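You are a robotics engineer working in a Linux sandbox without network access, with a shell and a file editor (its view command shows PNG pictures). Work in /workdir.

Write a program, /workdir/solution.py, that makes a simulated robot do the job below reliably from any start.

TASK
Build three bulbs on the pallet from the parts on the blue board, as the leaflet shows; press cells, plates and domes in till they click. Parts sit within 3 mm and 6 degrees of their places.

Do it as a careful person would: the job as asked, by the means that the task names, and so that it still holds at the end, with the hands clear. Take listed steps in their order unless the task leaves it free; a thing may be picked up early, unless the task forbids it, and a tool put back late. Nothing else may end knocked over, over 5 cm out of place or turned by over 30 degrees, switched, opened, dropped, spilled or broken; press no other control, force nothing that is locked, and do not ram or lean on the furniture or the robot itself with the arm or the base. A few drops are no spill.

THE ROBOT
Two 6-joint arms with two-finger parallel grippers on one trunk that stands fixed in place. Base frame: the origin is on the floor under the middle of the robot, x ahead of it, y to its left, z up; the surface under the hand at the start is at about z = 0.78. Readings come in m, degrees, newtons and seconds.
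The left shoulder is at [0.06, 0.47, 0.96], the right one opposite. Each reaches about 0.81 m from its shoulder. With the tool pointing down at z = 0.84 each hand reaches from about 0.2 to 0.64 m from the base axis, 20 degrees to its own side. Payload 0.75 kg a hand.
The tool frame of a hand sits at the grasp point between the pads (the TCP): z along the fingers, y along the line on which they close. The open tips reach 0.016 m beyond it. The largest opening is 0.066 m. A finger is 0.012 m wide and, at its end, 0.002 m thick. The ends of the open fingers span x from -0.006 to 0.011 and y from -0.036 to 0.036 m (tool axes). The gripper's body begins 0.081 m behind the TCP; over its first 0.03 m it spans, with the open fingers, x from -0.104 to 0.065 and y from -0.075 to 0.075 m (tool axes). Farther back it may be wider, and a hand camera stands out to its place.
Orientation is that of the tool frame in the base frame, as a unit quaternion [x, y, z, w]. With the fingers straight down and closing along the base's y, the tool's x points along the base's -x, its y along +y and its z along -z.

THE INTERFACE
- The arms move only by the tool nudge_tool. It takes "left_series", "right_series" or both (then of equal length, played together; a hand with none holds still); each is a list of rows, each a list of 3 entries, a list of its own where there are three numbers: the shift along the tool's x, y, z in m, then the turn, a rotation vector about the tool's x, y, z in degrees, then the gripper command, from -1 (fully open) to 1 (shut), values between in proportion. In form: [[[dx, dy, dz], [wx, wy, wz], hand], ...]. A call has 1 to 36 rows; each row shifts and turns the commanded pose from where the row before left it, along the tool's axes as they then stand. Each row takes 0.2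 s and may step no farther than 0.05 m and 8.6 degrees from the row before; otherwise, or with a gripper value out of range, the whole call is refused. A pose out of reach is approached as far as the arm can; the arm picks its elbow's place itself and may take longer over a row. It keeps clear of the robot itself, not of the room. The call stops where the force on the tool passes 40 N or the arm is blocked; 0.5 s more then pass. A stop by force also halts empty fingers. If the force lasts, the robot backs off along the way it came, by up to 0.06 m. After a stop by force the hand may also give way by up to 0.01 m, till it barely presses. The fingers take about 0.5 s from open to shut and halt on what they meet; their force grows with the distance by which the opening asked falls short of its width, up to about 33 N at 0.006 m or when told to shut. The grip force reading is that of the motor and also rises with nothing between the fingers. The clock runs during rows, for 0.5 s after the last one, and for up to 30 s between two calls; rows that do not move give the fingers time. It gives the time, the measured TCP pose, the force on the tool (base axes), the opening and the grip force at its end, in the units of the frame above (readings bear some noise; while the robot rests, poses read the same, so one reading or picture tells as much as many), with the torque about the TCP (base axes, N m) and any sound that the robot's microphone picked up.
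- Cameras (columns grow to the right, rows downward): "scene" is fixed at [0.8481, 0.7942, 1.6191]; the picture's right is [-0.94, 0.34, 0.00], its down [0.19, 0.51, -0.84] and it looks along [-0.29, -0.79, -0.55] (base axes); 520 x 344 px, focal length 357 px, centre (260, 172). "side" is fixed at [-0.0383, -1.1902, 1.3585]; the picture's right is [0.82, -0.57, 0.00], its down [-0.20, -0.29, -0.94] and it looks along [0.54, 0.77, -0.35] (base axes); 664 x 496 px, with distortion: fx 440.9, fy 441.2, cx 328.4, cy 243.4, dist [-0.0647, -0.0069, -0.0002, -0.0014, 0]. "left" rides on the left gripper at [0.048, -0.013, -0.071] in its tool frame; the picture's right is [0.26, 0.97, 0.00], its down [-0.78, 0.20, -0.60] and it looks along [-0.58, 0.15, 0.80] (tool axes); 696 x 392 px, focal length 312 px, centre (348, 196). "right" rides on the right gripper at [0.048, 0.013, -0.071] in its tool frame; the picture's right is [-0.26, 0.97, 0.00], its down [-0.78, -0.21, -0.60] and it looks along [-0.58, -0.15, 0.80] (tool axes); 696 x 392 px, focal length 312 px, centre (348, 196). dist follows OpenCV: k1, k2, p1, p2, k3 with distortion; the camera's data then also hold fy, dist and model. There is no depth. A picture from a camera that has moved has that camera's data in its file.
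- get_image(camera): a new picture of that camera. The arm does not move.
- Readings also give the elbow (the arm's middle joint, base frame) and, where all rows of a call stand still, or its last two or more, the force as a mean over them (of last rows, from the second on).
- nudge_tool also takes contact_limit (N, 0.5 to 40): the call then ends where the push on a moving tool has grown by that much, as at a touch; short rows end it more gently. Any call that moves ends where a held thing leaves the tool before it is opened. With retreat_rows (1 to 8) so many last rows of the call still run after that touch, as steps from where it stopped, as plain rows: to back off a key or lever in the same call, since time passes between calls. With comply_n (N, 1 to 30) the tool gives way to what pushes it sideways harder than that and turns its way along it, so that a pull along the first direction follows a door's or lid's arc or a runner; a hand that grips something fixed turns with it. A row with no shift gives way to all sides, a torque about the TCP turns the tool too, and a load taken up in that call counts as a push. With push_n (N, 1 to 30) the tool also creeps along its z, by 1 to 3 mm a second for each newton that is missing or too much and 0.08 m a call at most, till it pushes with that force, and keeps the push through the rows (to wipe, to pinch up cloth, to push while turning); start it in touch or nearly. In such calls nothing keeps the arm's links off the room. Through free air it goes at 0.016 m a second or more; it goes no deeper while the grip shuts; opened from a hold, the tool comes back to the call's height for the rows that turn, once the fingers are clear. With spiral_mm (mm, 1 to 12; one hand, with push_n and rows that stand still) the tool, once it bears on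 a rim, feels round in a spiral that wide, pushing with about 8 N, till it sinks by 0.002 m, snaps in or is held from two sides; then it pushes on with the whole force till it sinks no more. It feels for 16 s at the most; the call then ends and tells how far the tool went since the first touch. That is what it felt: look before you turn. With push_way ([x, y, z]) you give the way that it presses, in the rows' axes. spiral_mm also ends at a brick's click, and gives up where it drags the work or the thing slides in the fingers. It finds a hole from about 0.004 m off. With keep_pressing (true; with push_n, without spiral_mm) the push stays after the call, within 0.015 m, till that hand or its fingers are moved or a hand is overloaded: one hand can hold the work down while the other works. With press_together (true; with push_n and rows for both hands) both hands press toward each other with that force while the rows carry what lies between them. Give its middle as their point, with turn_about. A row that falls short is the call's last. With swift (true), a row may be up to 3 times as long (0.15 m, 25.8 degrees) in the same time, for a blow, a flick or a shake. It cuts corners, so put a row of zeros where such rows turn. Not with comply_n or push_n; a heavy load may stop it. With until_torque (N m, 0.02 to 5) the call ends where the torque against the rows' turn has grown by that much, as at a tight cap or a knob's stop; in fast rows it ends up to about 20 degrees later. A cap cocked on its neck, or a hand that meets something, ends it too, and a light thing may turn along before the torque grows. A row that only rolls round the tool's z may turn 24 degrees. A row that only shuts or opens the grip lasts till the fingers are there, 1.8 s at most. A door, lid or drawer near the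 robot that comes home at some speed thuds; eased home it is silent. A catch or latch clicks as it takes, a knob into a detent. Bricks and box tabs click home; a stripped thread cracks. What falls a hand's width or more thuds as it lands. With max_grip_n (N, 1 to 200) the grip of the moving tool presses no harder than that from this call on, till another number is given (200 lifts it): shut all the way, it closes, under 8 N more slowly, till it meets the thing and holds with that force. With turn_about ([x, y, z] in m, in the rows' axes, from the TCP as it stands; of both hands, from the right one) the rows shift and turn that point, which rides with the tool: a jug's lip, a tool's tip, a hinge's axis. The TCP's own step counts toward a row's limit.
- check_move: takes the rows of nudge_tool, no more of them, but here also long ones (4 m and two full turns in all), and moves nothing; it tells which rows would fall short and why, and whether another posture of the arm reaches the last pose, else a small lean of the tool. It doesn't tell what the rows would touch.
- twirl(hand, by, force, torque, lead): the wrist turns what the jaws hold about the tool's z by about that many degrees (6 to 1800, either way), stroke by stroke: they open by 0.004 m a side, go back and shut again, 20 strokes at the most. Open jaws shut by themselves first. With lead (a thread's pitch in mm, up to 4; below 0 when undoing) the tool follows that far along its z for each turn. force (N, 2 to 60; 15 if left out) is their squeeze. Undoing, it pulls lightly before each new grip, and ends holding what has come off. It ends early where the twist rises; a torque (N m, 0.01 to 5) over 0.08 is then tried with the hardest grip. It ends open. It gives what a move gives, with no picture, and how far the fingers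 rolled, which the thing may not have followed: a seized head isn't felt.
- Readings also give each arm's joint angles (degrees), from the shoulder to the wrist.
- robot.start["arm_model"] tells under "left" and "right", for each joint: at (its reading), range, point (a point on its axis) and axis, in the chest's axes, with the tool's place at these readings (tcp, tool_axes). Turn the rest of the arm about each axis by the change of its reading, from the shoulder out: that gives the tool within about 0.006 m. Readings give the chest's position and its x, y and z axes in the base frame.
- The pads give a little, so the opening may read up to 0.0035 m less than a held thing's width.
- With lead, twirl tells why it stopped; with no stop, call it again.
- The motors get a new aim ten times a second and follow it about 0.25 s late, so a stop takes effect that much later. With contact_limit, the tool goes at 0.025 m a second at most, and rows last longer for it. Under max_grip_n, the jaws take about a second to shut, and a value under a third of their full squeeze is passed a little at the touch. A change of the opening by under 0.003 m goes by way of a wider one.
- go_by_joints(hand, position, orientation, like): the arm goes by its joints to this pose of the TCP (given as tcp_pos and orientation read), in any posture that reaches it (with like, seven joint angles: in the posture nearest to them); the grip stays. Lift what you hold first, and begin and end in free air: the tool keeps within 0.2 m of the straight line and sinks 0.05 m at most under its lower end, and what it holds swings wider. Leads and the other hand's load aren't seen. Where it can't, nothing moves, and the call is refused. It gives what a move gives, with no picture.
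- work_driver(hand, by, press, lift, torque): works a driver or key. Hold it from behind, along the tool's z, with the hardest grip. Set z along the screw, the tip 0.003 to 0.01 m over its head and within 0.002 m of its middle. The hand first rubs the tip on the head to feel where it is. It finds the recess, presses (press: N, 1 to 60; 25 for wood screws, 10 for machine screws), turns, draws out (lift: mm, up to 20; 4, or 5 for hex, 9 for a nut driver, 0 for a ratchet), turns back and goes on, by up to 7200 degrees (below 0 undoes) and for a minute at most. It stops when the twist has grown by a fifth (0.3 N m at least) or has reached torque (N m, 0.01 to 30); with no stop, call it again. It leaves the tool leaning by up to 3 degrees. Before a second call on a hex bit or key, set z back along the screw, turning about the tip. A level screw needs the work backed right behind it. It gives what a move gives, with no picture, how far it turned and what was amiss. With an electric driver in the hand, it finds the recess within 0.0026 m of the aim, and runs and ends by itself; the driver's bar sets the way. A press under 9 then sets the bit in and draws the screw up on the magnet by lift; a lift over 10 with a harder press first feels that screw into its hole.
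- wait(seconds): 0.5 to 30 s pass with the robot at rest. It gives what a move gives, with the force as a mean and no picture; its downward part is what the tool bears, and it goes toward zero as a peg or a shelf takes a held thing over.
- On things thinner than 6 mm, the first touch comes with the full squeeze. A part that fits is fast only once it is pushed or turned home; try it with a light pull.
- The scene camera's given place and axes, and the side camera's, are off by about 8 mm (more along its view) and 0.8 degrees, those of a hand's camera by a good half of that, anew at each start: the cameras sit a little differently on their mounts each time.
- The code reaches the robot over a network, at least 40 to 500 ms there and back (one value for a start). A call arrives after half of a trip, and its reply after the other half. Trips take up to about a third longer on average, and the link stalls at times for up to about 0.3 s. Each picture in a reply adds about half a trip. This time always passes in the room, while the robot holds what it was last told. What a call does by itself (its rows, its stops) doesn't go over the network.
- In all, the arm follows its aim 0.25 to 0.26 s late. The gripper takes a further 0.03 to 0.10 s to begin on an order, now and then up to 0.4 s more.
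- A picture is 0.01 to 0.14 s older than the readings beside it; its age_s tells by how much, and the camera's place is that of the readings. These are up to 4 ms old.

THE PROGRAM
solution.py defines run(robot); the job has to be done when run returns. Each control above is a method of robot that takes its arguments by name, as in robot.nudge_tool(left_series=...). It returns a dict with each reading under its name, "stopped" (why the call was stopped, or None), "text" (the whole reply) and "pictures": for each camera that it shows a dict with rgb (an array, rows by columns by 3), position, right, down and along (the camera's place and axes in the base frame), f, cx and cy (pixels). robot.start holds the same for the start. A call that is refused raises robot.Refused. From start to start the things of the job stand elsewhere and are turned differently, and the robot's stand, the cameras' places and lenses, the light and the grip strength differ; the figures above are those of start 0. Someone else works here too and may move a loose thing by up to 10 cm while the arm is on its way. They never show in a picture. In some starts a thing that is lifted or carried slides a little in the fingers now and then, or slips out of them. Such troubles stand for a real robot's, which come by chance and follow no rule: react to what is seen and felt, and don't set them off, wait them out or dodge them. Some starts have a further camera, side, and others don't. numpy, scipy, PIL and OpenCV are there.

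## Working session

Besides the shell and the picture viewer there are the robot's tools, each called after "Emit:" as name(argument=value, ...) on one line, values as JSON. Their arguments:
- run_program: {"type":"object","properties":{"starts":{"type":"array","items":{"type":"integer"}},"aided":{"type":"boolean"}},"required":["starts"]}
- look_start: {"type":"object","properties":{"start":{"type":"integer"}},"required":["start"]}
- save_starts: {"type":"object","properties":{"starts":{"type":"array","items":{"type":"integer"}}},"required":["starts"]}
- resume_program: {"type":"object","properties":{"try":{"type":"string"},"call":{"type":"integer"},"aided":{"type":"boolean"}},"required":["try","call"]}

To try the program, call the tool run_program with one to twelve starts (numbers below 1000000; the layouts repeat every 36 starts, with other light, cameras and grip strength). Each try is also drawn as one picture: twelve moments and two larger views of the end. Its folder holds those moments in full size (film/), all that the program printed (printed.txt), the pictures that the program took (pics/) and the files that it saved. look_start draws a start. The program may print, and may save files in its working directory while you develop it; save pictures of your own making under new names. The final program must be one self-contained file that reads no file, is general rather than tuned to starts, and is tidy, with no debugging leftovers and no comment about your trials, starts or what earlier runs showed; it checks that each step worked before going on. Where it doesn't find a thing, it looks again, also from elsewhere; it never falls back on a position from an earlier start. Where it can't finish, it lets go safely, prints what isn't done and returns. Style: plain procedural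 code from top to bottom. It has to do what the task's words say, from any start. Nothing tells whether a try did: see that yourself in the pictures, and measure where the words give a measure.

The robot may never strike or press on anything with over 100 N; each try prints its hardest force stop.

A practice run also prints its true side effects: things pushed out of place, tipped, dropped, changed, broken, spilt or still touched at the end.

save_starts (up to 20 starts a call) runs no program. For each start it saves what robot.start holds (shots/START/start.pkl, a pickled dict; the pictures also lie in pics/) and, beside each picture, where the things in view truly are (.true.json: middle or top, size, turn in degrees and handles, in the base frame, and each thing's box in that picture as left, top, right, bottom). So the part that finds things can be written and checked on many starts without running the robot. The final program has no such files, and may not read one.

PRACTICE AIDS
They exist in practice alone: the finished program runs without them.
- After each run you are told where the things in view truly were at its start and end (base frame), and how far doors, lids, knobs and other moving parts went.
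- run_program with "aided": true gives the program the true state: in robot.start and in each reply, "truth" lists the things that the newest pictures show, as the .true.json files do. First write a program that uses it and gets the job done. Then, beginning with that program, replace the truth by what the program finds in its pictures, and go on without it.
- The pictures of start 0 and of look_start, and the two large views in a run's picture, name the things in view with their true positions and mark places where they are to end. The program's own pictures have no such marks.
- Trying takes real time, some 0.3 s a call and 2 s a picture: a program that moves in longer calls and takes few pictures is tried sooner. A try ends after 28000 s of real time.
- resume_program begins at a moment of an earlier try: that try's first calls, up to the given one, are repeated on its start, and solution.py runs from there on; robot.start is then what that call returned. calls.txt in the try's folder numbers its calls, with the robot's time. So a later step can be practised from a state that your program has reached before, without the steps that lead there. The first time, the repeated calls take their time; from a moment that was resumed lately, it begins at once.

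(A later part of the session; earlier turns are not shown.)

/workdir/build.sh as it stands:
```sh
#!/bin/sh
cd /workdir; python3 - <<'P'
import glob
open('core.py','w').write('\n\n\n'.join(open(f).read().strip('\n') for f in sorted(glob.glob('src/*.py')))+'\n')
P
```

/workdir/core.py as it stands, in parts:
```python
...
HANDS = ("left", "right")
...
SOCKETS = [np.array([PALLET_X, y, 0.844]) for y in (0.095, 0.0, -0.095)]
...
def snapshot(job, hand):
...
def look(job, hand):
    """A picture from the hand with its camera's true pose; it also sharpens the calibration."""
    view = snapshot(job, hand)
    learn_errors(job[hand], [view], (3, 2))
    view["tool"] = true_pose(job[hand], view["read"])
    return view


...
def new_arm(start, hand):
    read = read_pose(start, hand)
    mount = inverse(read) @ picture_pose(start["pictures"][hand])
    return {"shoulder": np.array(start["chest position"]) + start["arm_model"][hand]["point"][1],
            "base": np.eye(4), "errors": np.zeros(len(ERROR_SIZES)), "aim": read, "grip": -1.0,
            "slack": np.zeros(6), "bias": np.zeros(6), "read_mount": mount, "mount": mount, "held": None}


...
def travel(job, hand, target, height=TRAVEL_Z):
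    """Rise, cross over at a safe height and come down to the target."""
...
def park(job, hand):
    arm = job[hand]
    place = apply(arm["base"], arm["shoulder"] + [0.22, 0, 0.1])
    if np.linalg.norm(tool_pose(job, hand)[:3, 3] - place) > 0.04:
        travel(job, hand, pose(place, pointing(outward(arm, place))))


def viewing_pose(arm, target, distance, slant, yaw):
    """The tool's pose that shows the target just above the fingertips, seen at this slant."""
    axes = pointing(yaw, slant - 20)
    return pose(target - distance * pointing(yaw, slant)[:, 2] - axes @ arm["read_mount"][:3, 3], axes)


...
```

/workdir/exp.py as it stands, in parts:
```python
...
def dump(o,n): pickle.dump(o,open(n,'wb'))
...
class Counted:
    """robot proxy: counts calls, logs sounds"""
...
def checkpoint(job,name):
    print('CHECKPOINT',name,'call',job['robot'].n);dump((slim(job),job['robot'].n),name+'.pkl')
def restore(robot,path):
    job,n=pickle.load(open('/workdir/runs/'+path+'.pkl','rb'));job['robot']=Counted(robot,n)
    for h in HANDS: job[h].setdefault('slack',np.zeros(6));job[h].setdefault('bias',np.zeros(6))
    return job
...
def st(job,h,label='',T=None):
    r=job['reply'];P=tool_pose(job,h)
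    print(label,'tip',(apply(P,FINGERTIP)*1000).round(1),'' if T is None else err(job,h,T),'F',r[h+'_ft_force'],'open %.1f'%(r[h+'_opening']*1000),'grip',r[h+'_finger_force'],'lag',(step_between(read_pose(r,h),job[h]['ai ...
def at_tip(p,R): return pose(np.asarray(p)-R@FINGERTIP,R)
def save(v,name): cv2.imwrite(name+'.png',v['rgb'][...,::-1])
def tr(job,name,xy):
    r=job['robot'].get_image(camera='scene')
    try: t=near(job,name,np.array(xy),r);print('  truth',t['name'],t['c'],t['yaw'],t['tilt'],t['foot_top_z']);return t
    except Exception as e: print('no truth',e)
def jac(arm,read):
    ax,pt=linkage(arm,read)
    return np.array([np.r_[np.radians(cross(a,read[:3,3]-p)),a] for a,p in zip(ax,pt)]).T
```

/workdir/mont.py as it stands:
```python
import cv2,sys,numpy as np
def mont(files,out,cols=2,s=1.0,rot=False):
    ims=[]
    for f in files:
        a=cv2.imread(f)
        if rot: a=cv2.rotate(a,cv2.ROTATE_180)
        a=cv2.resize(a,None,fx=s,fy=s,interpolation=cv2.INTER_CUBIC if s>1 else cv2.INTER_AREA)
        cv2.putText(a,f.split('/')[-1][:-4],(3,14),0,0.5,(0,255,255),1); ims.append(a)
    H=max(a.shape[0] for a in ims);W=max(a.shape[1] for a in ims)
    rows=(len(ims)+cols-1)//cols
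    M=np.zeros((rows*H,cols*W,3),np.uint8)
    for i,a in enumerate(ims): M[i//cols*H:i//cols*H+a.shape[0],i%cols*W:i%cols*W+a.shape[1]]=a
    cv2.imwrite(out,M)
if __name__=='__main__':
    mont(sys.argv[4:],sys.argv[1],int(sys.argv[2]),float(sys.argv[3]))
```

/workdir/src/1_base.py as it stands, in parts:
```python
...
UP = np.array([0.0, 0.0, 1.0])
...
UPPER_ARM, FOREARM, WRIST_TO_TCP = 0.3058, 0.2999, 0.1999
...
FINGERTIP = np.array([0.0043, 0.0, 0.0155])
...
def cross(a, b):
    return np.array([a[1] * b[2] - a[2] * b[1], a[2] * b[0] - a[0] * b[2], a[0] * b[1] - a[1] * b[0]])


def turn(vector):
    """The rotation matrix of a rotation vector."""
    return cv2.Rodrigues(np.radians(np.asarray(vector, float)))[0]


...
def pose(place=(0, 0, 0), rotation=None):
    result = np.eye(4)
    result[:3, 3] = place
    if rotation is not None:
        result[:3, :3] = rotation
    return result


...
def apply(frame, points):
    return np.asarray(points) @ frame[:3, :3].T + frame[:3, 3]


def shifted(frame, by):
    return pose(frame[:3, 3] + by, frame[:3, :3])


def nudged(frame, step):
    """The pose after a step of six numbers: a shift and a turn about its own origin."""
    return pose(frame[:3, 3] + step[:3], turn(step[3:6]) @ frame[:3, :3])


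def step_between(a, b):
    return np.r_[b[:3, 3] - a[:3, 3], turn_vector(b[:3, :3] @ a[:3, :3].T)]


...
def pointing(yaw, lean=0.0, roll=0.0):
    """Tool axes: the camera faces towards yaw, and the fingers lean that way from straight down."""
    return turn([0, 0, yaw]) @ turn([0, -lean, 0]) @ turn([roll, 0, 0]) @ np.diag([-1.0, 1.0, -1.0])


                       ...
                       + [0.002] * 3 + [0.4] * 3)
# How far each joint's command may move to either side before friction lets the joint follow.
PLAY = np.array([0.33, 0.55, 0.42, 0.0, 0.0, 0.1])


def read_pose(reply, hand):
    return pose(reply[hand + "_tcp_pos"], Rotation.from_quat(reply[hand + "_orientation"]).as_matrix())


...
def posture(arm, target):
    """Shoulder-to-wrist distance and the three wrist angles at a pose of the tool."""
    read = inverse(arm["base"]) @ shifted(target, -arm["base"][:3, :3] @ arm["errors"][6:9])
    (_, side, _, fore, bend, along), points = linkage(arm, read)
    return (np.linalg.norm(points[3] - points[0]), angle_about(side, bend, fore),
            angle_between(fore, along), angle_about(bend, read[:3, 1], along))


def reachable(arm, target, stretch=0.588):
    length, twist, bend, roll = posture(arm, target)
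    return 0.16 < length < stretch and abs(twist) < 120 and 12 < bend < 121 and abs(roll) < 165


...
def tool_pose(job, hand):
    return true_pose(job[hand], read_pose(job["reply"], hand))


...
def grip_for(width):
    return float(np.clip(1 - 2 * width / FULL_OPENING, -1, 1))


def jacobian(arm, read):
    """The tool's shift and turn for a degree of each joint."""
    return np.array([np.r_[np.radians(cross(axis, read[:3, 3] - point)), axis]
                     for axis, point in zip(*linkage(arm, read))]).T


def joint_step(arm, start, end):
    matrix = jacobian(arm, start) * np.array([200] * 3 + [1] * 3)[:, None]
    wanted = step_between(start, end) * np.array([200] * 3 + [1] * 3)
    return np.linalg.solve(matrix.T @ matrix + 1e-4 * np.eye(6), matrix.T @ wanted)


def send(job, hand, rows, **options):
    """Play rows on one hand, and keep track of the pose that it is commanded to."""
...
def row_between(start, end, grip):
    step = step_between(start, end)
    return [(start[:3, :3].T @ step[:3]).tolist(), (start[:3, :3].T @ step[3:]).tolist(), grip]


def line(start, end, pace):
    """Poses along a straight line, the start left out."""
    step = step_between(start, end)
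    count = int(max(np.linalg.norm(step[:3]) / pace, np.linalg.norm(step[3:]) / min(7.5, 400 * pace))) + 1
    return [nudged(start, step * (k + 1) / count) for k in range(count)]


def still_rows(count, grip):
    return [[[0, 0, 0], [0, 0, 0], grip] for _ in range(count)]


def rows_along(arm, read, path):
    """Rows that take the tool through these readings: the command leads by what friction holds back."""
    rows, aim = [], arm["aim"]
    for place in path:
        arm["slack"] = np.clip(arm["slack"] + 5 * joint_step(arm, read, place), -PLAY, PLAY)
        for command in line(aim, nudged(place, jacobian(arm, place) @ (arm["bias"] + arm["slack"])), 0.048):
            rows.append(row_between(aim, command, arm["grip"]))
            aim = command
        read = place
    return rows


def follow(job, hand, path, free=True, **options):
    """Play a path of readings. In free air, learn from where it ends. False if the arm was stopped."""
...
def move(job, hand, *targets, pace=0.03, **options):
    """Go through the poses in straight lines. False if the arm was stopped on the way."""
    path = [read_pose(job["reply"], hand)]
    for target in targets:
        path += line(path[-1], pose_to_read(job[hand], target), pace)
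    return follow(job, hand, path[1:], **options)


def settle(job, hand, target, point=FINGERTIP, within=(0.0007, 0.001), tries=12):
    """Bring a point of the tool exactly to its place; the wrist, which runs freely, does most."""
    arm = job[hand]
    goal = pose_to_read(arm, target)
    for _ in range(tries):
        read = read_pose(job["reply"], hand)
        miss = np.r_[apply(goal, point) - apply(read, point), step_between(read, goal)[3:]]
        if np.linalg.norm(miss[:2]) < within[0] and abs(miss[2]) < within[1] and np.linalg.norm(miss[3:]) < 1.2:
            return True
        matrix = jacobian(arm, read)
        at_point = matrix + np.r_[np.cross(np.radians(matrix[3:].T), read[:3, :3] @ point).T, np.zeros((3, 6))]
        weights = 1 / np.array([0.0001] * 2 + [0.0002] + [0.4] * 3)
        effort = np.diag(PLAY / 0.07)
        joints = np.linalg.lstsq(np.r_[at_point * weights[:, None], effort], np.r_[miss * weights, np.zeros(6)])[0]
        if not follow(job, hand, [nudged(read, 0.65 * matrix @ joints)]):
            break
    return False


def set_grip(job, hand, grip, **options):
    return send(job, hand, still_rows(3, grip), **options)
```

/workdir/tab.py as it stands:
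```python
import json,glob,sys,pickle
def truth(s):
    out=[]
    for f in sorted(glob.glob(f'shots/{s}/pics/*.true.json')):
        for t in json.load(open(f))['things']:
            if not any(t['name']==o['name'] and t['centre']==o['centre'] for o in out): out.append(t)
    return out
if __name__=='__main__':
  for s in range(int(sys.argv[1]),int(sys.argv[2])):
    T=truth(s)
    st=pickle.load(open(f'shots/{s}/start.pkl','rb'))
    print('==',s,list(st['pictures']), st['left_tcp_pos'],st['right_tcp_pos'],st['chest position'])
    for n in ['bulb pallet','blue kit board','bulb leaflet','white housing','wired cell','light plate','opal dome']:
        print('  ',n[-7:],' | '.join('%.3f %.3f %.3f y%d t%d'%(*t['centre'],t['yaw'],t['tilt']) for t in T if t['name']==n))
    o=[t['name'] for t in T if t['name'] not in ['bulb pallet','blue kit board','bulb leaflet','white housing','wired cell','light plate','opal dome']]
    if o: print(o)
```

Emit:
resume_program(try="007_start0", call=39, aided=true)

```text
start 0: the program ran to its end; ended at 106 s after 55 calls; force stops 0; side effects: none; picture: runs/015_start0/film.png
truly, at the start (base frame, m): white housing middle [0.437, 0.06, 0.824], turned -90.0 degrees; white housing middle [0.55, 0.288, 0.816], turned -24.0 degrees; white housing middle [0.281, 0.158, 0.824], turned -33.0 degrees; wired cell middle [0.337, 0.035, 0.825], turned -16.0 degrees; light plate middle [0.273, -0.126, 0.795], turned 72.0 degrees; opal dome middle [0.437, -0.36, 0.815], turned -90.0 degrees; wired cell middle [0.285, 0.066, 0.825], turned -5.0 degrees; light plate middle [0.296, -0.277, 0.804], turned 16.0 degrees; opal dome middle [0.457, -0.531, 0.809], turned -35.0 degrees; wired cell middle [0.347, -0.08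, 0.825], turned 59.0 degrees; light plate middle [0.305, -0.375, 0.804], turned 50.0 degrees; opal dome middle [0.293, -0.568, 0.8], turned 93.0 degrees; bulb pallet middle [0.433, -0.15, 0.816], turned -90.0 degrees; blue kit board middle [0.375, -0.15, 0.796], turned -90.0 degrees; bulb leaflet middle [0.612, -0.159, 0.913], turned -91.0 degrees
truly, at the end (base frame, m): white housing middle [0.434, -0.055, 0.849], turned -82.0 degrees; white housing middle [0.55, 0.288, 0.816], turned -24.0 degrees; white housing middle [0.281, 0.158, 0.824], turned -33.0 degrees; wired cell middle [0.337, 0.035, 0.825], turned -16.0 degrees; light plate middle [0.273, -0.126, 0.795], turned 72.0 degrees; opal dome middle [0.437, -0.36, 0.815], turned -90.0 degrees; wired cell middle [0.285, 0.066, 0.825], turned -5.0 degrees; light plate middle [0.296, -0.277, 0.804], turned 16.0 degrees; opal dome middle [0.457, -0.531, 0.809], turned -35.0 degrees; wired cell middle [0.347, -0.08, 0.825], turned 59.0 degrees; light plate middle [0.305, -0.375, 0.804], turned 50.0 degrees; opal dome middle [0.293, -0.568, 0.8], turned 93.0 degrees; bulb pallet middle [0.433, -0.15, 0.816], turned -90.0 degrees; blue kit board middle [0.375, -0.15, 0.796], turned -90.0 degrees; bulb leaflet middle [0.612, -0.159, 0.913], turned -91.0 degrees; battery middle [0.288, -0.78, 0.793], turned -4.0 degrees
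truly, parts that move: driver board turns from 0 (shut) to 170 (open) degrees: -0 at the start, -0 to -0 on the way, -0 at the end; green press button slides from 0 (shut) to 5 (open) mm: -0 at the start, -0 to -0 on the way, -0 at the end; driver board turns from 0 (shut) to 170 (open) degrees: -0 at the start, -0 to -0 on the way, -0 at the end
2  0.1  0.4] F [0.4, 0.9, -3.0] open 1.5 grip 19.7 lag [-3.2 -6.3 16.5]
  truth white housing [0.063 0.211 0.838] -86.0 3 [0.799, 0.877]
up tip [ 35.2 186.1 888.7] [-2.4 -3.2 31.7 -0.3 -0.3 -0.3] F [0.2, -0.1, -2.6] open 1.5 grip 20.1 lag [-1.1 -2.7 14.8]
  truth white housing [0.058 0.206 0.854] -88.0 4 [0.814, 0.893]
up tip [ 37.5 190.3 937.7] [ 0.   1.  80.7 -0.5  0.  -0. ] F [-0.3, -1.0, -2.0] open 1.5 grip 20.5 lag [ 3.1  1.2 14. ]
  truth white housing [0.061 0.21  0.902] -87.0 5 [0.862, 0.942]
(np.float64(0.5750978576695057), 4.227786607926345, 59.81498420616434, -9.668782260631852)
over tip [ 33.1  75.9 929.8] [-1.1  0.2 -0.9  1.2  0.8  0.1] F [1.1, -1.8, -1.1] open 1.5 grip 19.9 lag [-0.   1.  15.4]
  truth white housing [0.055 0.096 0.894] -87.0 6 [0.853, 0.934]
CHECKPOINT over call 72
down tip [ 34.2  76.6 908.5] [ -0.2   1.2 -22.3   0.2   0.3  -0.2] F [5.3, -8.1, 0.5] open 1.5 grip 20.9 lag [ 2.7  3.  15. ]
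  truth white housing [0.056 0.095 0.872] -88.0 6 [0.832, 0.913]
down tip [ 33.2  76.5 902.8] [ -1.3   1.2 -28.    0.    0.1   0.1] F [3.8, -4.0, 1.2] open 1.5 grip 19.8 lag [-2.5 -1.6  7.1]
  truth white housing [0.056 0.095 0.867] -88.0 6 [0.826, 0.907]
down tip [ 34.9  74.3 907.3] [  0.3  -0.9 -23.5  -0.6  -0.4   0.1] F [-3.9, 5.2, 0.1] open 1.5 grip 19.9 lag [ 1.3 -1.7  2. ]
  truth white housing [0.057 0.092 0.871] -87.0 6 [0.83, 0.912]
down tip [ 34.9  75.7 894.1] [  0.5   0.3 -36.6  -0.1  -0.2  -0.2] F [0.0, -0.7, 1.5] open 1.5 grip 20.0 lag [ 2.1  2.7 -5.1]
  truth white housing [0.058 0.095 0.858] -88.0 5 [0.818, 0.898]
down tip [ 33.8  72.7 891.5] [ -0.7  -2.4 -39.3  -0.6  -0.5  -0.2] F [-1.8, 0.0, 5.4] open 1.5 grip 20.0 lag [-0.1  3.3 -9.7]
  truth white housing [0.058 0.093 0.858] -87.0 2 [0.82, 0.895]
down tip [ 33.7  71.6 891.3] [ -0.9  -3.5 -39.6  -0.8  -0.5  -0.3] F [-3.6, 3.8, 8.2] open 1.5 grip 20.4 lag [  3.6   6.8 -15.4]
  truth white housing [0.058 0.093 0.858] -86.0 1 [0.821, 0.895]
down tip [ 34.4  71.5 882.4] [ -0.2  -3.7 -48.5  -0.9  -0.4  -0.1] F [-1.4, 0.4, 5.8] open 1.8 grip 19.8 lag [  2.8   7.  -12.5]
  truth white housing [0.058 0.094 0.85 ] -86.0 1 [0.813, 0.886]
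down tip [ 34.2  67.6 881.5] [ -0.5  -7.3 -49.4  -1.7  -0.9  -0.2] F [-0.5, -2.9, 12.3] open 1.8 grip 20.5 lag [  3.1  10.7 -17.5]
  truth white housing [0.058 0.093 0.85 ] -83.0 4 [0.811, 0.889]
  truth white housing [0.059 0.095 0.849] -82.0 0 [0.813, 0.885]
  truth white housing [0.059 0.095 0.849] -82.0 0 [0.813, 0.885]
CHECKPOINT housed call 94
```

```bash
cd /workdir && head -22 runs/015_start0/printed.txt
```

```text
at 2 tip [ 37.7 189.9 856.5] [ 0.2  0.3 -0.4  0.7  0.1 -0.5] F [-0.2, 1.4, 1.1] open 19.8 grip 0.1 lag [ 0.2  3.9 -4.1]
shut tip [ 37.  188.4 857.3] [-0.5 -1.2  0.3  0.6 -0.1 -0.4] F [-0.1, 0.8, 2.3] open 1.5 grip 20.8 lag [ 0.9  5.4 -4.8]
  truth white housing [0.061 0.21  0.824] -87.0 1 [0.788, 0.86]
up tip [ 39.2 191.6 860.7] [1.7 2.  3.7 0.4 0.  0.3] F [2.3, -4.3, -2.4] open 1.5 grip 20.0 lag [ 1.3  2.  10.6]
  truth white housing [0.062 0.212 0.826] -87.0 4 [0.787, 0.865]
up tip [ 39.8 190.4 872.2] [ 2.3  0.9 15.3  0.2  0.1  0.4] F [0.4, 0.9, -3.0] open 1.5 grip 19.7 lag [-3.2 -6.3 16.5]
  truth white housing [0.063 0.211 0.838] -86.0 3 [0.799, 0.877]
up tip [ 35.2 186.1 888.7] [-2.4 -3.2 31.7 -0.3 -0.3 -0.3] F [0.2, -0.1, -2.6] open 1.5 grip 20.1 lag [-1.1 -2.7 14.8]
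  truth white housing [0.058 0.206 0.854] -88.0 4 [0.814, 0.893]
up tip [ 37.5 190.3 937.7] [ 0.   1.  80.7 -0.5  0.  -0. ] F [-0.3, -1.0, -2.0] open 1.5 grip 20.5 lag [ 3.1  1.2 14. ]
  truth white housing [0.061 0.21  0.902] -87.0 5 [0.862, 0.942]
(np.float64(0.5750978576695057), 4.227786607926345, 59.81498420616434, -9.668782260631852)
over tip [ 33.1  75.9 929.8] [-1.1  0.2 -0.9  1.2  0.8  0.1] F [1.1, -1.8, -1.1] open 1.5 grip 19.9 lag [-0.   1.  15.4]
  truth white housing [0.055 0.096 0.894] -87.0 6 [0.853, 0.934]
CHECKPOINT over call 72
down tip [ 34.2  76.6 908.5] [ -0.2   1.2 -22.3   0.2   0.3  -0.2] F [5.3, -8.1, 0.5] open 1.5 grip 20.9 lag [ 2.7  3.  15. ]
  truth white housing [0.056 0.095 0.872] -88.0 6 [0.832, 0.913]
down tip [ 33.2  76.5 902.8] [ -1.3   1.2 -28.    0.    0.1   0.1] F [3.8, -4.0, 1.2] open 1.5 grip 19.8 lag [-2.5 -1.6  7.1]
  truth white housing [0.056 0.095 0.867] -88.0 6 [0.826, 0.907]
down tip [ 34.9  74.3 907.3] [  0.3  -0.9 -23.5  -0.6  -0.4   0.1] F [-3.9, 5.2, 0.1] open 1.5 grip 19.9 lag [ 1.3 -1.7  2. ]
  truth white housing [0.057 0.092 0.871] -87.0 6 [0.83, 0.912]
down tip [ 34.9  75.7 894.1] [  0.5   0.3 -36.6  -0.1  -0.2  -0.2] F [0.0, -0.7, 1.5] open 1.5 grip 20.0 lag [ 2.1  2.7 -5.1]
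```

```bash
cd /workdir; cat > solution.py <<'E'
import sys; sys.path.insert(0,'/workdir')
from exp import *
def run(robot):
    robot=Counted(robot)
    job={'robot':robot,'reply':robot.start}
    for h in HANDS: job[h]=new_arm(robot.start,h)
    for h,sg in(('right',1),('left',-1)):
      arm=job[h]
      for rad,lean in((.28,0),(.42,0),(.56,0),(.66,30)):
        yaw=sg*40;p=arm['shoulder']+turn([0,0,yaw])@[rad,0,-.02]
        move(job,h,pose(p,pointing(yaw,lean)));o=[]
        for j in range(3):
            L=[]
            for d in(2,.7,.7,-3,-.7,-.7,-.7,1.7):
                J=jac(arm,arm['aim']);P=[arm['aim']]+line(arm['aim'],nudged(arm['aim'],J[:,j]*d),.005)
                r=send(job,h,[row_between(a,b,-1) for a,b in zip(P,P[1:])]+still_rows(1,-1))
                L.append(joint_step(arm,read_pose(r,h),arm['aim'])[j])
            o.append(((np.mean(L[:3])-np.mean(L[3:7]))/2,(np.mean(L[:3])+np.mean(L[3:7]))/2,np.std(L[:3]),np.std(L[3:7])))
        print(h,rad,*np.round(o,2))
      move(job,h,pose(arm['shoulder']+[.22,0,.1],pointing(0)))
E
```

```text
(no output)
```

Emit:
run_program(starts=[0,3], aided=true)

```text
start 0: the program ran to its end; ended at 270 s after 202 calls; force stops 0; side effects: none; picture: runs/016_start0/film.png
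truly, at the start (base frame, m): white housing middle [0.437, 0.06, 0.824], turned -90.0 degrees; white housing middle [0.55, 0.288, 0.816], turned -24.0 degrees; white housing middle [0.281, 0.158, 0.824], turned -33.0 degrees; wired cell middle [0.337, 0.035, 0.825], turned -16.0 degrees; light plate middle [0.273, -0.126, 0.795], turned 72.0 degrees; opal dome middle [0.437, -0.36, 0.815], turned -90.0 degrees; wired cell middle [0.285, 0.066, 0.825], turned -5.0 degrees; light plate middle [0.296, -0.277, 0.804], turned 16.0 degrees; opal dome middle [0.457, -0.531, 0.809], turned -35.0 degrees; wired cell middle [0.347, -0.08, 0.825], turned 59.0 degrees; light plate middle [0.305, -0.375, 0.804], turned 50.0 degrees; opal dome middle [0.293, -0.568, 0.8], turned 93.0 degrees; bulb pallet middle [0.433, -0.15, 0.816], turned -90.0 degrees; blue kit board middle [0.375, -0.15, 0.796], turned -90.0 degrees; bulb leaflet middle [0.612, -0.159, 0.913], turned -91.0 degrees
truly, at the end (base frame, m): white housing middle [0.437, 0.06, 0.824], turned -90.0 degrees; white housing middle [0.55, 0.288, 0.816], turned -24.0 degrees; white housing middle [0.281, 0.158, 0.824], turned -33.0 degrees; wired cell middle [0.337, 0.035, 0.825], turned -16.0 degrees; light plate middle [0.273, -0.126, 0.795], turned 72.0 degrees; opal dome middle [0.437, -0.36, 0.815], turned -90.0 degrees; wired cell middle [0.285, 0.066, 0.825], turned -5.0 degrees; light plate middle [0.296, -0.277, 0.804], turned 16.0 degrees; opal dome middle [0.457, -0.531, 0.809], turned -35.0 degrees; wired cell middle [0.347, -0.08, 0.825], turned 59.0 degrees; light plate middle [0.305, -0.375, 0.804], turned 50.0 degrees; opal dome middle [0.293, -0.568, 0.8], turned 93.0 degrees; battery middle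 [0.288, -0.78, 0.793], turned -4.0 degrees; blue kit board middle [0.375, -0.15, 0.796], turned -90.0 degrees; green press button middle [0.646, -0.491, 0.857], slid to -0.0 (shut 0.0, open 0.005); driver board middle [0.362, -0.782, 0.786], turned to -0.0 degrees (shut 0.0, open 170.0)
truly, parts that move: green press button slides from 0 (shut) to 5 (open) mm: -0 at the start, -0 to -0 on the way, -0 at the end; driver board turns from 0 (shut) to 170 (open) degrees: -0 at the start, -0 to -0 on the way, -0 at the end
right 0.28 [0.38 0.01 0.09 0.14] [0.46 0.03 0.1  0.11] [ 0.41 -0.43  0.07  0.14]
right 0.42 [0.41 0.15 0.03 0.1 ] [ 0.71 -0.18  0.08  0.13] [ 0.44 -0.06  0.14  0.17]
right 0.56 [0.32 0.02 0.1  0.13] [ 0.82 -0.9   0.26  0.39] [-0.41  1.33  0.39  0.3 ]
right 0.66 [ 0.32 -0.04  0.11  0.06] [ 1.25 -0.7   0.18  0.07] [-0.01  0.04  0.37  0.45]
left 0.28 [ 0.36 -0.17  0.07  0.11] [ 0.5  -0.03  0.08  0.09] [ 0.35 -0.09  0.14  0.11]
left 0.42 [ 0.36 -0.1   0.09  0.05] [ 0.79 -0.39  0.04  0.15] [0.33 0.13 0.17 0.18]
left 0.56 [0.33 0.01 0.02 0.07] [ 0.94 -1.79  0.17  0.23] [0.49 0.72 0.06 0.47]
left 0.66 [ 0.21 -0.12  0.05  0.06] [ 0.98 -1.15  0.47  0.27] [0.19 0.59 0.1  0.24]

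start 3: the program ran to its end; ended at 328 s after 202 calls; force stops 0; side effects: none; picture: runs/016_start3/film.png
truly, at the start (base frame, m): white housing middle [0.437, 0.16, 0.824], turned -90.0 degrees; white housing middle [0.486, 0.254, 0.824], turned -104.0 degrees; white housing middle [0.366, 0.325, 0.824], turned -90.0 degrees; wired cell middle [0.335, -0.002, 0.825], turned -170.0 degrees; light plate middle [0.264, 0.028, 0.795], turned -30.0 degrees; opal dome middle [0.437, -0.26, 0.815], turned -90.0 degrees; wired cell middle [0.273, 0.142, 0.825], turned 64.0 degrees; light plate middle [0.305, -0.18, 0.804], turned -20.0 degrees; opal dome middle [0.497, -0.422, 0.805], turned -171.0 degrees; wired cell middle [0.525, -0.204, 0.813], turned -153.0 degrees; light plate middle [0.264, -0.28, 0.799], turned -87.0 degrees; opal dome middle [0.323, -0.445, 0.806], turned 142.0 degrees; blue kit board middle [0.375, -0.05, 0.796], turned -90.0 degrees; bulb pallet middle [0.433, -0.05, 0.816], turned -90.0 degrees; bulb leaflet middle [0.625, -0.05, 0.913], turned -90.0 degrees; green press button middle [0.646, -0.391, 0.857], slid to -0.0 (shut 0.0, open 0.005)
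truly, at the end (base frame, m): white housing middle [0.437, 0.16, 0.824], turned -90.0 degrees; white housing middle [0.486, 0.254, 0.824], turned -104.0 degrees; white housing middle [0.366, 0.325, 0.824], turned -90.0 degrees; wired cell middle [0.335, -0.002, 0.825], turned -170.0 degrees; light plate middle [0.264, 0.028, 0.795], turned -30.0 degrees; opal dome middle [0.437, -0.26, 0.815], turned -90.0 degrees; wired cell middle [0.273, 0.142, 0.825], turned 64.0 degrees; light plate middle [0.305, -0.18, 0.804], turned -20.0 degrees; opal dome middle [0.497, -0.422, 0.805], turned -171.0 degrees; wired cell middle [0.525, -0.201, 0.812], turned -158.0 degrees; light plate middle [0.264, -0.28, 0.799], turned -87.0 degrees; opal dome middle [0.323, -0.445, 0.806], turned 142.0 degrees; battery middle [0.288, -0.68, 0.793], turned -4.0 degrees; driver board middle [0.362, -0.682, 0.786], turned to -0.0 degrees (shut 0.0, open 170.0); driver board middle [0.309, -0.7, 0.786], turned to -0.0 degrees (shut 0.0, open 170.0); battery middle [0.387, -0.704, 0.793], turned 174.0 degrees
truly, parts that move: green press button slides from 0 (shut) to 5 (open) mm: -0 at the start, -0 to -0 on the way, -0 at the end; driver board turns from 0 (shut) to 170 (open) degrees: -0 at the start, -0 to -0 on the way, -0 at the end; driver board turns from 0 (shut) to 170 (open) degrees: -0 at the start, -0 to -0 on the way, -0 at the end; driver board turns from 0 (shut) to 170 (open) degrees: -0 at the start, -0 to -0 on the way, -0 at the end
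right 0.28 [0.47 0.28 0.05 0.04] [0.39 0.24 0.05 0.13] [ 0.49 -0.24  0.03  0.12]
right 0.42 [0.36 0.15 0.04 0.06] [ 0.63 -0.11  0.14  0.08] [ 0.42 -0.39  0.11  0.13]
right 0.56 [0.34 0.05 0.03 0.05] [ 0.92 -1.07  0.15  0.24] [-0.2   0.26  0.13  0.96]
right 0.66 [0.36 0.03 0.03 0.06] [ 1.08 -0.63  0.06  0.04] [0.25 0.09 0.53 0.26]
left 0.28 [ 0.27 -0.08  0.15  0.17] [0.55 0.17 0.09 0.05] [ 0.43 -0.21  0.09  0.12]
left 0.42 [ 0.23 -0.    0.09  0.03] [ 0.72 -0.28  0.17  0.11] [ 0.22 -0.02  0.17  0.03]
left 0.56 [0.26 0.02 0.15 0.1 ] [ 0.98 -1.08  0.09  0.21] [0.54 0.89 0.4  0.3 ]
left 0.66 [0.58 0.24 0.15 0.09] [ 0.66 -0.7   0.14  0.15] [-0.18  0.08  0.15  0.33]
```

```bash
cd /workdir && python - <<'E'
s=open('src/1_base.py').read()
s=s.replace('''# How far each joint's command may move to either side before friction lets the joint follow.
PLAY = np.array([0.33, 0.55, 0.42, 0.0, 0.0, 0.1])
''','')
s=s.replace('''def joint_step(''','''def play(arm, read):
    """How far each joint's command may go to either side before friction lets the joint follow."""
    reach = np.linalg.norm((read[:3, 3] - WRIST_TO_TCP * read[:3, 2] - arm["shoulder"])[:2])
    return np.array([0.3, 1.5 * reach, 0.33, 0.0, 0.0, 0.1])


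def joint_step(''')
s=s.replace('''        arm["slack"] = np.clip(arm["slack"] + 5 * joint_step(arm, read, place), -PLAY, PLAY)
''','''        limit = play(arm, place)
        arm["slack"] = np.clip(arm["slack"] + [4, 6, 2, 0, 0, 2] * joint_step(arm, read, place), -limit, limit)
''')
i=s.index('def settle(');j=s.index('def set_grip')
s=s[:i]+'''def miss_at(job, hand, target, point):
    """What a point of the tool still lacks to its place at the target, and what the tool lacks in turn."""
    tool = tool_pose(job, hand)
    return np.r_[apply(target, point) - apply(tool, point), step_between(tool, target)[3:]]


def advance(job, hand, target, point, way, distance, pace=0.004, **options):
    """Go some distance along a way, and meanwhile bring a point of the tool onto the way's line
    through its place at the target. The wrist, which runs freely, does most of that."""
    arm = job[hand]
    read = read_pose(job["reply"], hand)
    to_read = read[:3, :3] @ tool_pose(job, hand)[:3, :3].T
    miss = miss_at(job, hand, target, point)
    aside = 0.65 * np.r_[to_read @ (miss[:3] - way * (way @ miss[:3])), to_read @ miss[3:]]
    matrix = jacobian(arm, read)
    at_point = matrix + np.r_[np.cross(np.radians(matrix[3:].T), read[:3, :3] @ point).T, np.zeros((3, 6))]
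    weights = 1 / np.array([0.0001] * 3 + [0.4] * 3)
    effort = np.diag(play(arm, read) / 0.07)
    joints = np.linalg.lstsq(np.r_[at_point * weights[:, None], effort], np.r_[aside * weights, np.zeros(6)])[0]
    end = shifted(nudged(read, matrix @ joints), to_read @ way * distance)
    return follow(job, hand, line(read, end, pace), **options)


def settle(job, hand, target, point=FINGERTIP, way=-UP, within=(0.0007, 0.001), stride=0.012, tries=14):
    """Bring a point of the tool to its place along a way: within so much aside, and so much along."""
    for _ in range(tries):
        miss = miss_at(job, hand, target, point)
        along = way @ miss[:3]
        there = abs(along) < within[1]
        if there and np.linalg.norm(miss[:3] - along * way) < within[0] and np.linalg.norm(miss[3:]) < 1.3:
            return True
        if not advance(job, hand, target, point, way, 0.0 if there else np.clip(0.8 * along, -stride, stride)):
            break
    return False


'''+s[j:]
open('src/1_base.py','w').write(s)
E
./build.sh
cat > solution.py <<'E'
import sys; sys.path.insert(0,'/workdir')
from exp import *
def run(robot):
    job=restore(robot,'015_start0/housed');robot=job['robot']
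    park(job,'left')
    h='right';arm=job[h]
    for i,(y,z,d) in enumerate(((-.04,.95,.2),(-.15,.95,.2),(-.04,.84,.2))):
        T=viewing_pose(arm,np.array([.19,y,z]),d,55,10);print(reachable(arm,T));travel(job,h,T,.95);save(snapshot(job,h),'l%d'%i)
    V=[]
    for sl,yaw in((5,40),(35,40)):
        travel(job,h,viewing_pose(arm,np.array([.058,.095,.87]),.15,sl,yaw),.97);V.append(look(job,h));save(V[-1],'h%d'%sl)
    c=np.array([-.028,.07,.825])
    for sl,yaw in((5,40),(40,40)):
        travel(job,h,viewing_pose(arm,c+[0,0,.02],.16,sl,yaw),.95);V.append(look(job,h));save(V[-1],'c%d'%sl)
    dump(V,'V.pkl');checkpoint(job,'looked')
E
```

```text
(no output)
```

Emit:
resume_program(try="015_start0", call=94, aided=true)

```text
start 0: the program ran to its end; ended at 128 s after 15 calls; force stops 0; side effects: none; picture: runs/017_start0/film.png
truly, at the start (base frame, m): white housing middle [0.437, 0.06, 0.824], turned -90.0 degrees; white housing middle [0.55, 0.288, 0.816], turned -24.0 degrees; white housing middle [0.281, 0.158, 0.824], turned -33.0 degrees; wired cell middle [0.337, 0.035, 0.825], turned -16.0 degrees; light plate middle [0.273, -0.126, 0.795], turned 72.0 degrees; opal dome middle [0.437, -0.36, 0.815], turned -90.0 degrees; wired cell middle [0.285, 0.066, 0.825], turned -5.0 degrees; light plate middle [0.296, -0.277, 0.804], turned 16.0 degrees; opal dome middle [0.457, -0.531, 0.809], turned -35.0 degrees; wired cell middle [0.347, -0.08, 0.825], turned 59.0 degrees; light plate middle [0.305, -0.375, 0.804], turned 50.0 degrees; opal dome middle [0.293, -0.568, 0.8], turned 93.0 degrees; bulb pallet middle [0.433, -0.15, 0.816], turned -90.0 degrees; blue kit board middle [0.375, -0.15, 0.796], turned -90.0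 degrees; bulb leaflet middle [0.612, -0.159, 0.913], turned -91.0 degrees
truly, at the end (base frame, m): white housing middle [0.433, -0.056, 0.849], turned -86.0 degrees; white housing middle [0.55, 0.288, 0.816], turned -24.0 degrees; white housing middle [0.281, 0.158, 0.824], turned -33.0 degrees; wired cell middle [0.337, 0.035, 0.825], turned -16.0 degrees; light plate middle [0.273, -0.126, 0.795], turned 72.0 degrees; opal dome middle [0.437, -0.36, 0.815], turned -90.0 degrees; wired cell middle [0.285, 0.066, 0.825], turned -5.0 degrees; light plate middle [0.296, -0.277, 0.804], turned 16.0 degrees; opal dome middle [0.457, -0.531, 0.809], turned -35.0 degrees; wired cell middle [0.347, -0.08, 0.825], turned 59.0 degrees; light plate middle [0.305, -0.375, 0.804], turned 50.0 degrees; opal dome middle [0.293, -0.568, 0.8], turned 93.0 degrees; blue kit board middle [0.375, -0.15, 0.796], turned -90.0 degrees; bulb pallet middle [0.433, -0.15, 0.816], turned -90.0 degrees; bulb leaflet middle [0.612, -0.159, 0.913], turned -91.0 degrees
truly, parts that move: driver board turns from 0 (shut) to 170 (open) degrees: -0 at the start, -0 to -0 on the way, -0 at the end; green press button slides from 0 (shut) to 5 (open) mm: -0 at the start, -0 to -0 on the way, -0 at the end; driver board turns from 0 (shut) to 170 (open) degrees: -0 at the start, -0 to -0 on the way, -0 at the end
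True
True
True
CHECKPOINT looked call 109
```

```bash
cd /workdir/runs/017_start0 && python -c "
import sys;sys.path.insert(0,'/workdir')
from mont import mont
mont(['l0.png','l1.png','h5.png','h35.png','c5.png','c40.png'],'../../v/a.png',2,1.4,True)"; cd /workdir; python - <<'E'
from tab import truth
import numpy as np
for s in range(36):
    T=truth(s);b=[t for t in T if t['name']=='blue kit board'][0]['centre'];o=[]
    for t in T:
        c=np.array(t['centre'][:2])-b[:2]
        for n,P in(('housing',[(0.062, 0.210), (0.062, 0.322), (-0.055, 0.285)]),('cell',[(-0.07, 0.055), (-0.07, 0.115), (-0.07, 0.175)]),('plate',[(-0.07, -0.035), (-0.07, -0.130), (-0.07, -0.225)]),('dome',[(0.062, -0.210), (0.062, -0.322), (-0.055, -0.328)])):
            if n in t['name'] and np.linalg.norm(c-np.array(P),axis=1).min()<.004: o.append('%s:%d'%(n[0],t['yaw']))
    print(s,*sorted(o),end=' | ')
E
```

```text
0 d:-90 h:-90 p:50 | 1 d:-90 h:-90 | 2 h:-10 h:-90 p:-20 | 3 d:-90 h:-90 p:-20 | 4 d:-90 p:-20 | 5 d:-90 | 6 p:-20 | 7 d:-90 | 8 d:-90 h:-90 | 9 h:-10 h:-90 p:-90 | 10 | 11 | 12 d:-90 | 13 d:-90 h:-90 | 14 d:-90 h:-90 | 15 | 16 d:-90 h:-90 p:-20 | 17 p:-20 p:-90 | 18 d:-90 | 19 d:-90 d:-90 | 20 p:-90 | 21 d:-90 | 22 | 23 p:-20 p:-90 | 24 d:-90 d:-90 h:-90 p:-90 | 25 d:-90 h:-90 p:-20 | 26 d:-90 | 27 d:-90 p:-90 | 28 d:-90 | 29 d:-90 p:-90 | 30 d:-90 | 31 d:-90 p:-20 p:50 | 32 h:-90 p:-90 | 33 h:-90 p:-90 p:50 | 34 | 35 | 
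```

View /workdir/v/a.png

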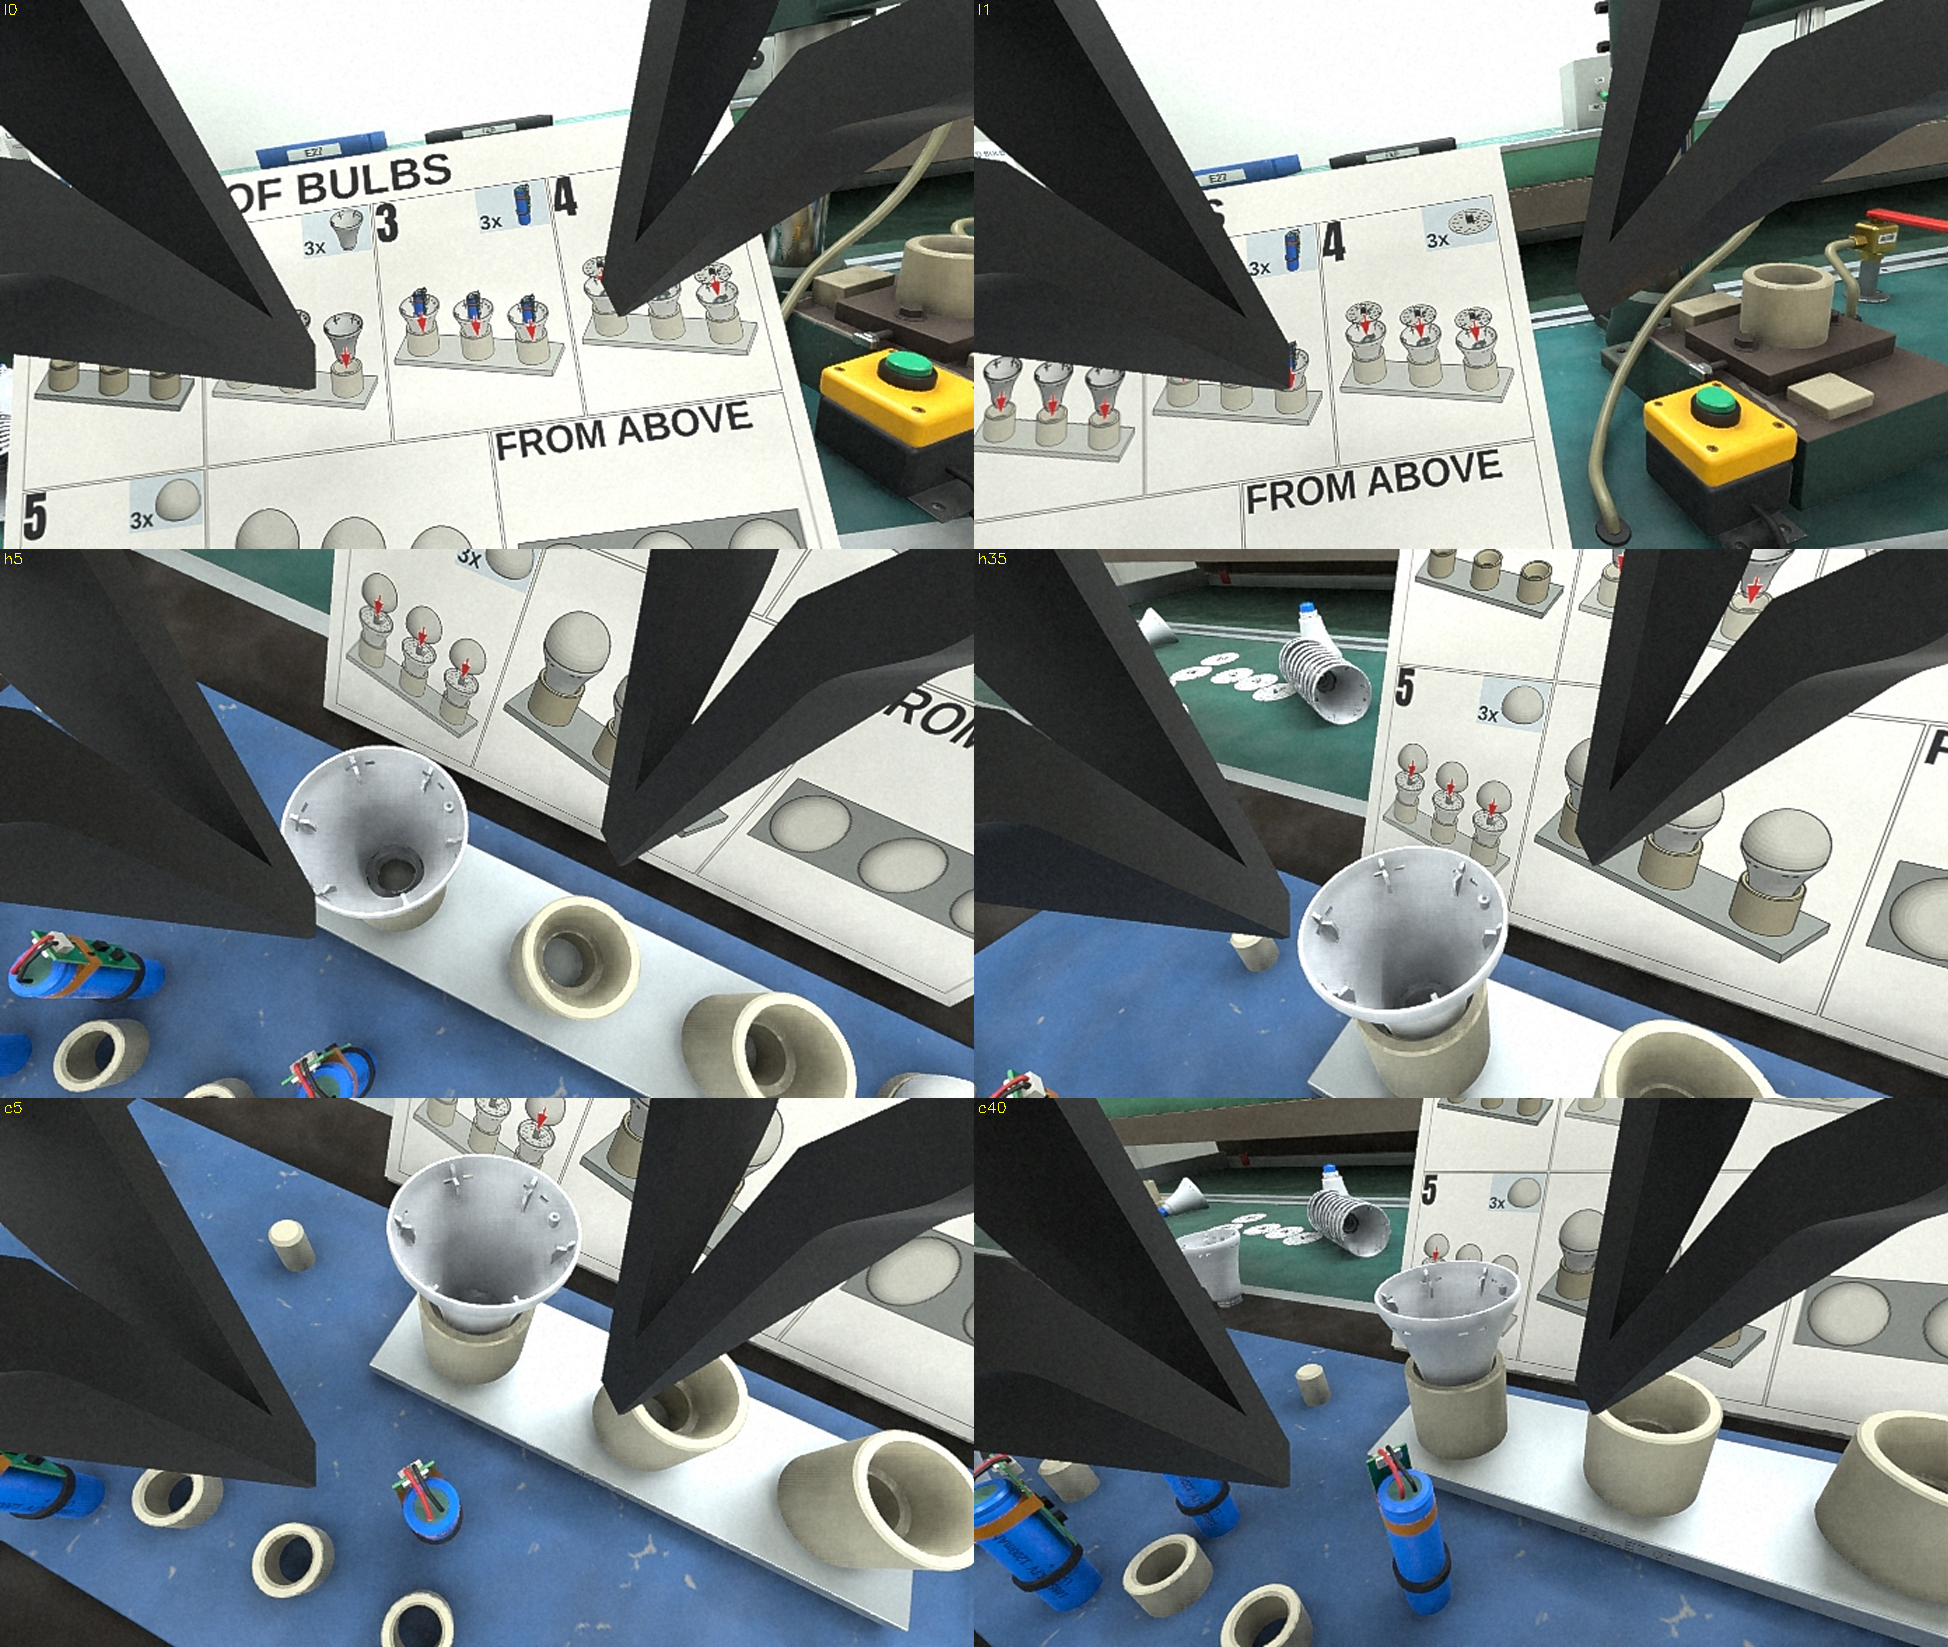

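```bash
cd /workdir
cat > solution.py <<'E'
import sys; sys.path.insert(0,'/workdir')
from exp import *
def run(robot):
    job=restore(robot,'017_start0/looked');robot=job['robot']
    h='right';arm=job[h]
    R=pointing(59,0);c=np.array([-.028,.07,.788])-.0015*turn([0,0,59])[:,0]
    G=at_tip(c+UP*.048,R)
    arm['grip']=grip_for(.036)
    travel(job,h,shifted(G,UP*.045),.92);n=robot.n;settle(job,h,G,within=(.001,.002));st(job,h,'at %d'%(robot.n-n),G)
    set_grip(job,h,1.0,max_grip_n=200);st(job,h,'shut',G);save(look(job,h),'a0');tr(job,'cell',c)
    move(job,h,shifted(G,UP*.12),pace=.02);t=tr(job,'cell',c);save(look(job,h),'a1')
    foot=np.array([FINGERTIP[0],0,FINGERTIP[2]+.048])
    P=pose(np.array([.058,.095,.825])-R@foot,R);print(posture(arm,P))
    move(job,h,shifted(P,UP*.085),pace=.02);settle(job,h,shifted(P,UP*.07),foot,within=(.002,.004));save(look(job,h),'a2');t=tr(job,'cell',SOCKETS[0])
    n=robot.n;settle(job,h,shifted(P,UP*.002),foot);st(job,h,'over %d'%(robot.n-n),P);save(look(job,h),'a3');t=tr(job,'cell',SOCKETS[0])
    checkpoint(job,'over')
    for k in range(12):
        advance(job,h,P,foot,-UP,.004,free=k<3);st(job,h,'down',P);t=tr(job,'cell',SOCKETS[0])
    tr(job,'housing',SOCKETS[0]);save(look(job,h),'a4')
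    checkpoint(job,'down')
    r=send(job,h,still_rows(15,1.0),push_n=20);st(job,h,'pushed',P);print(r['text'][-400:]);t=tr(job,'cell',SOCKETS[0])
    checkpoint(job,'pushed');save(look(job,h),'a5')
E
```

```text
(no output)
```

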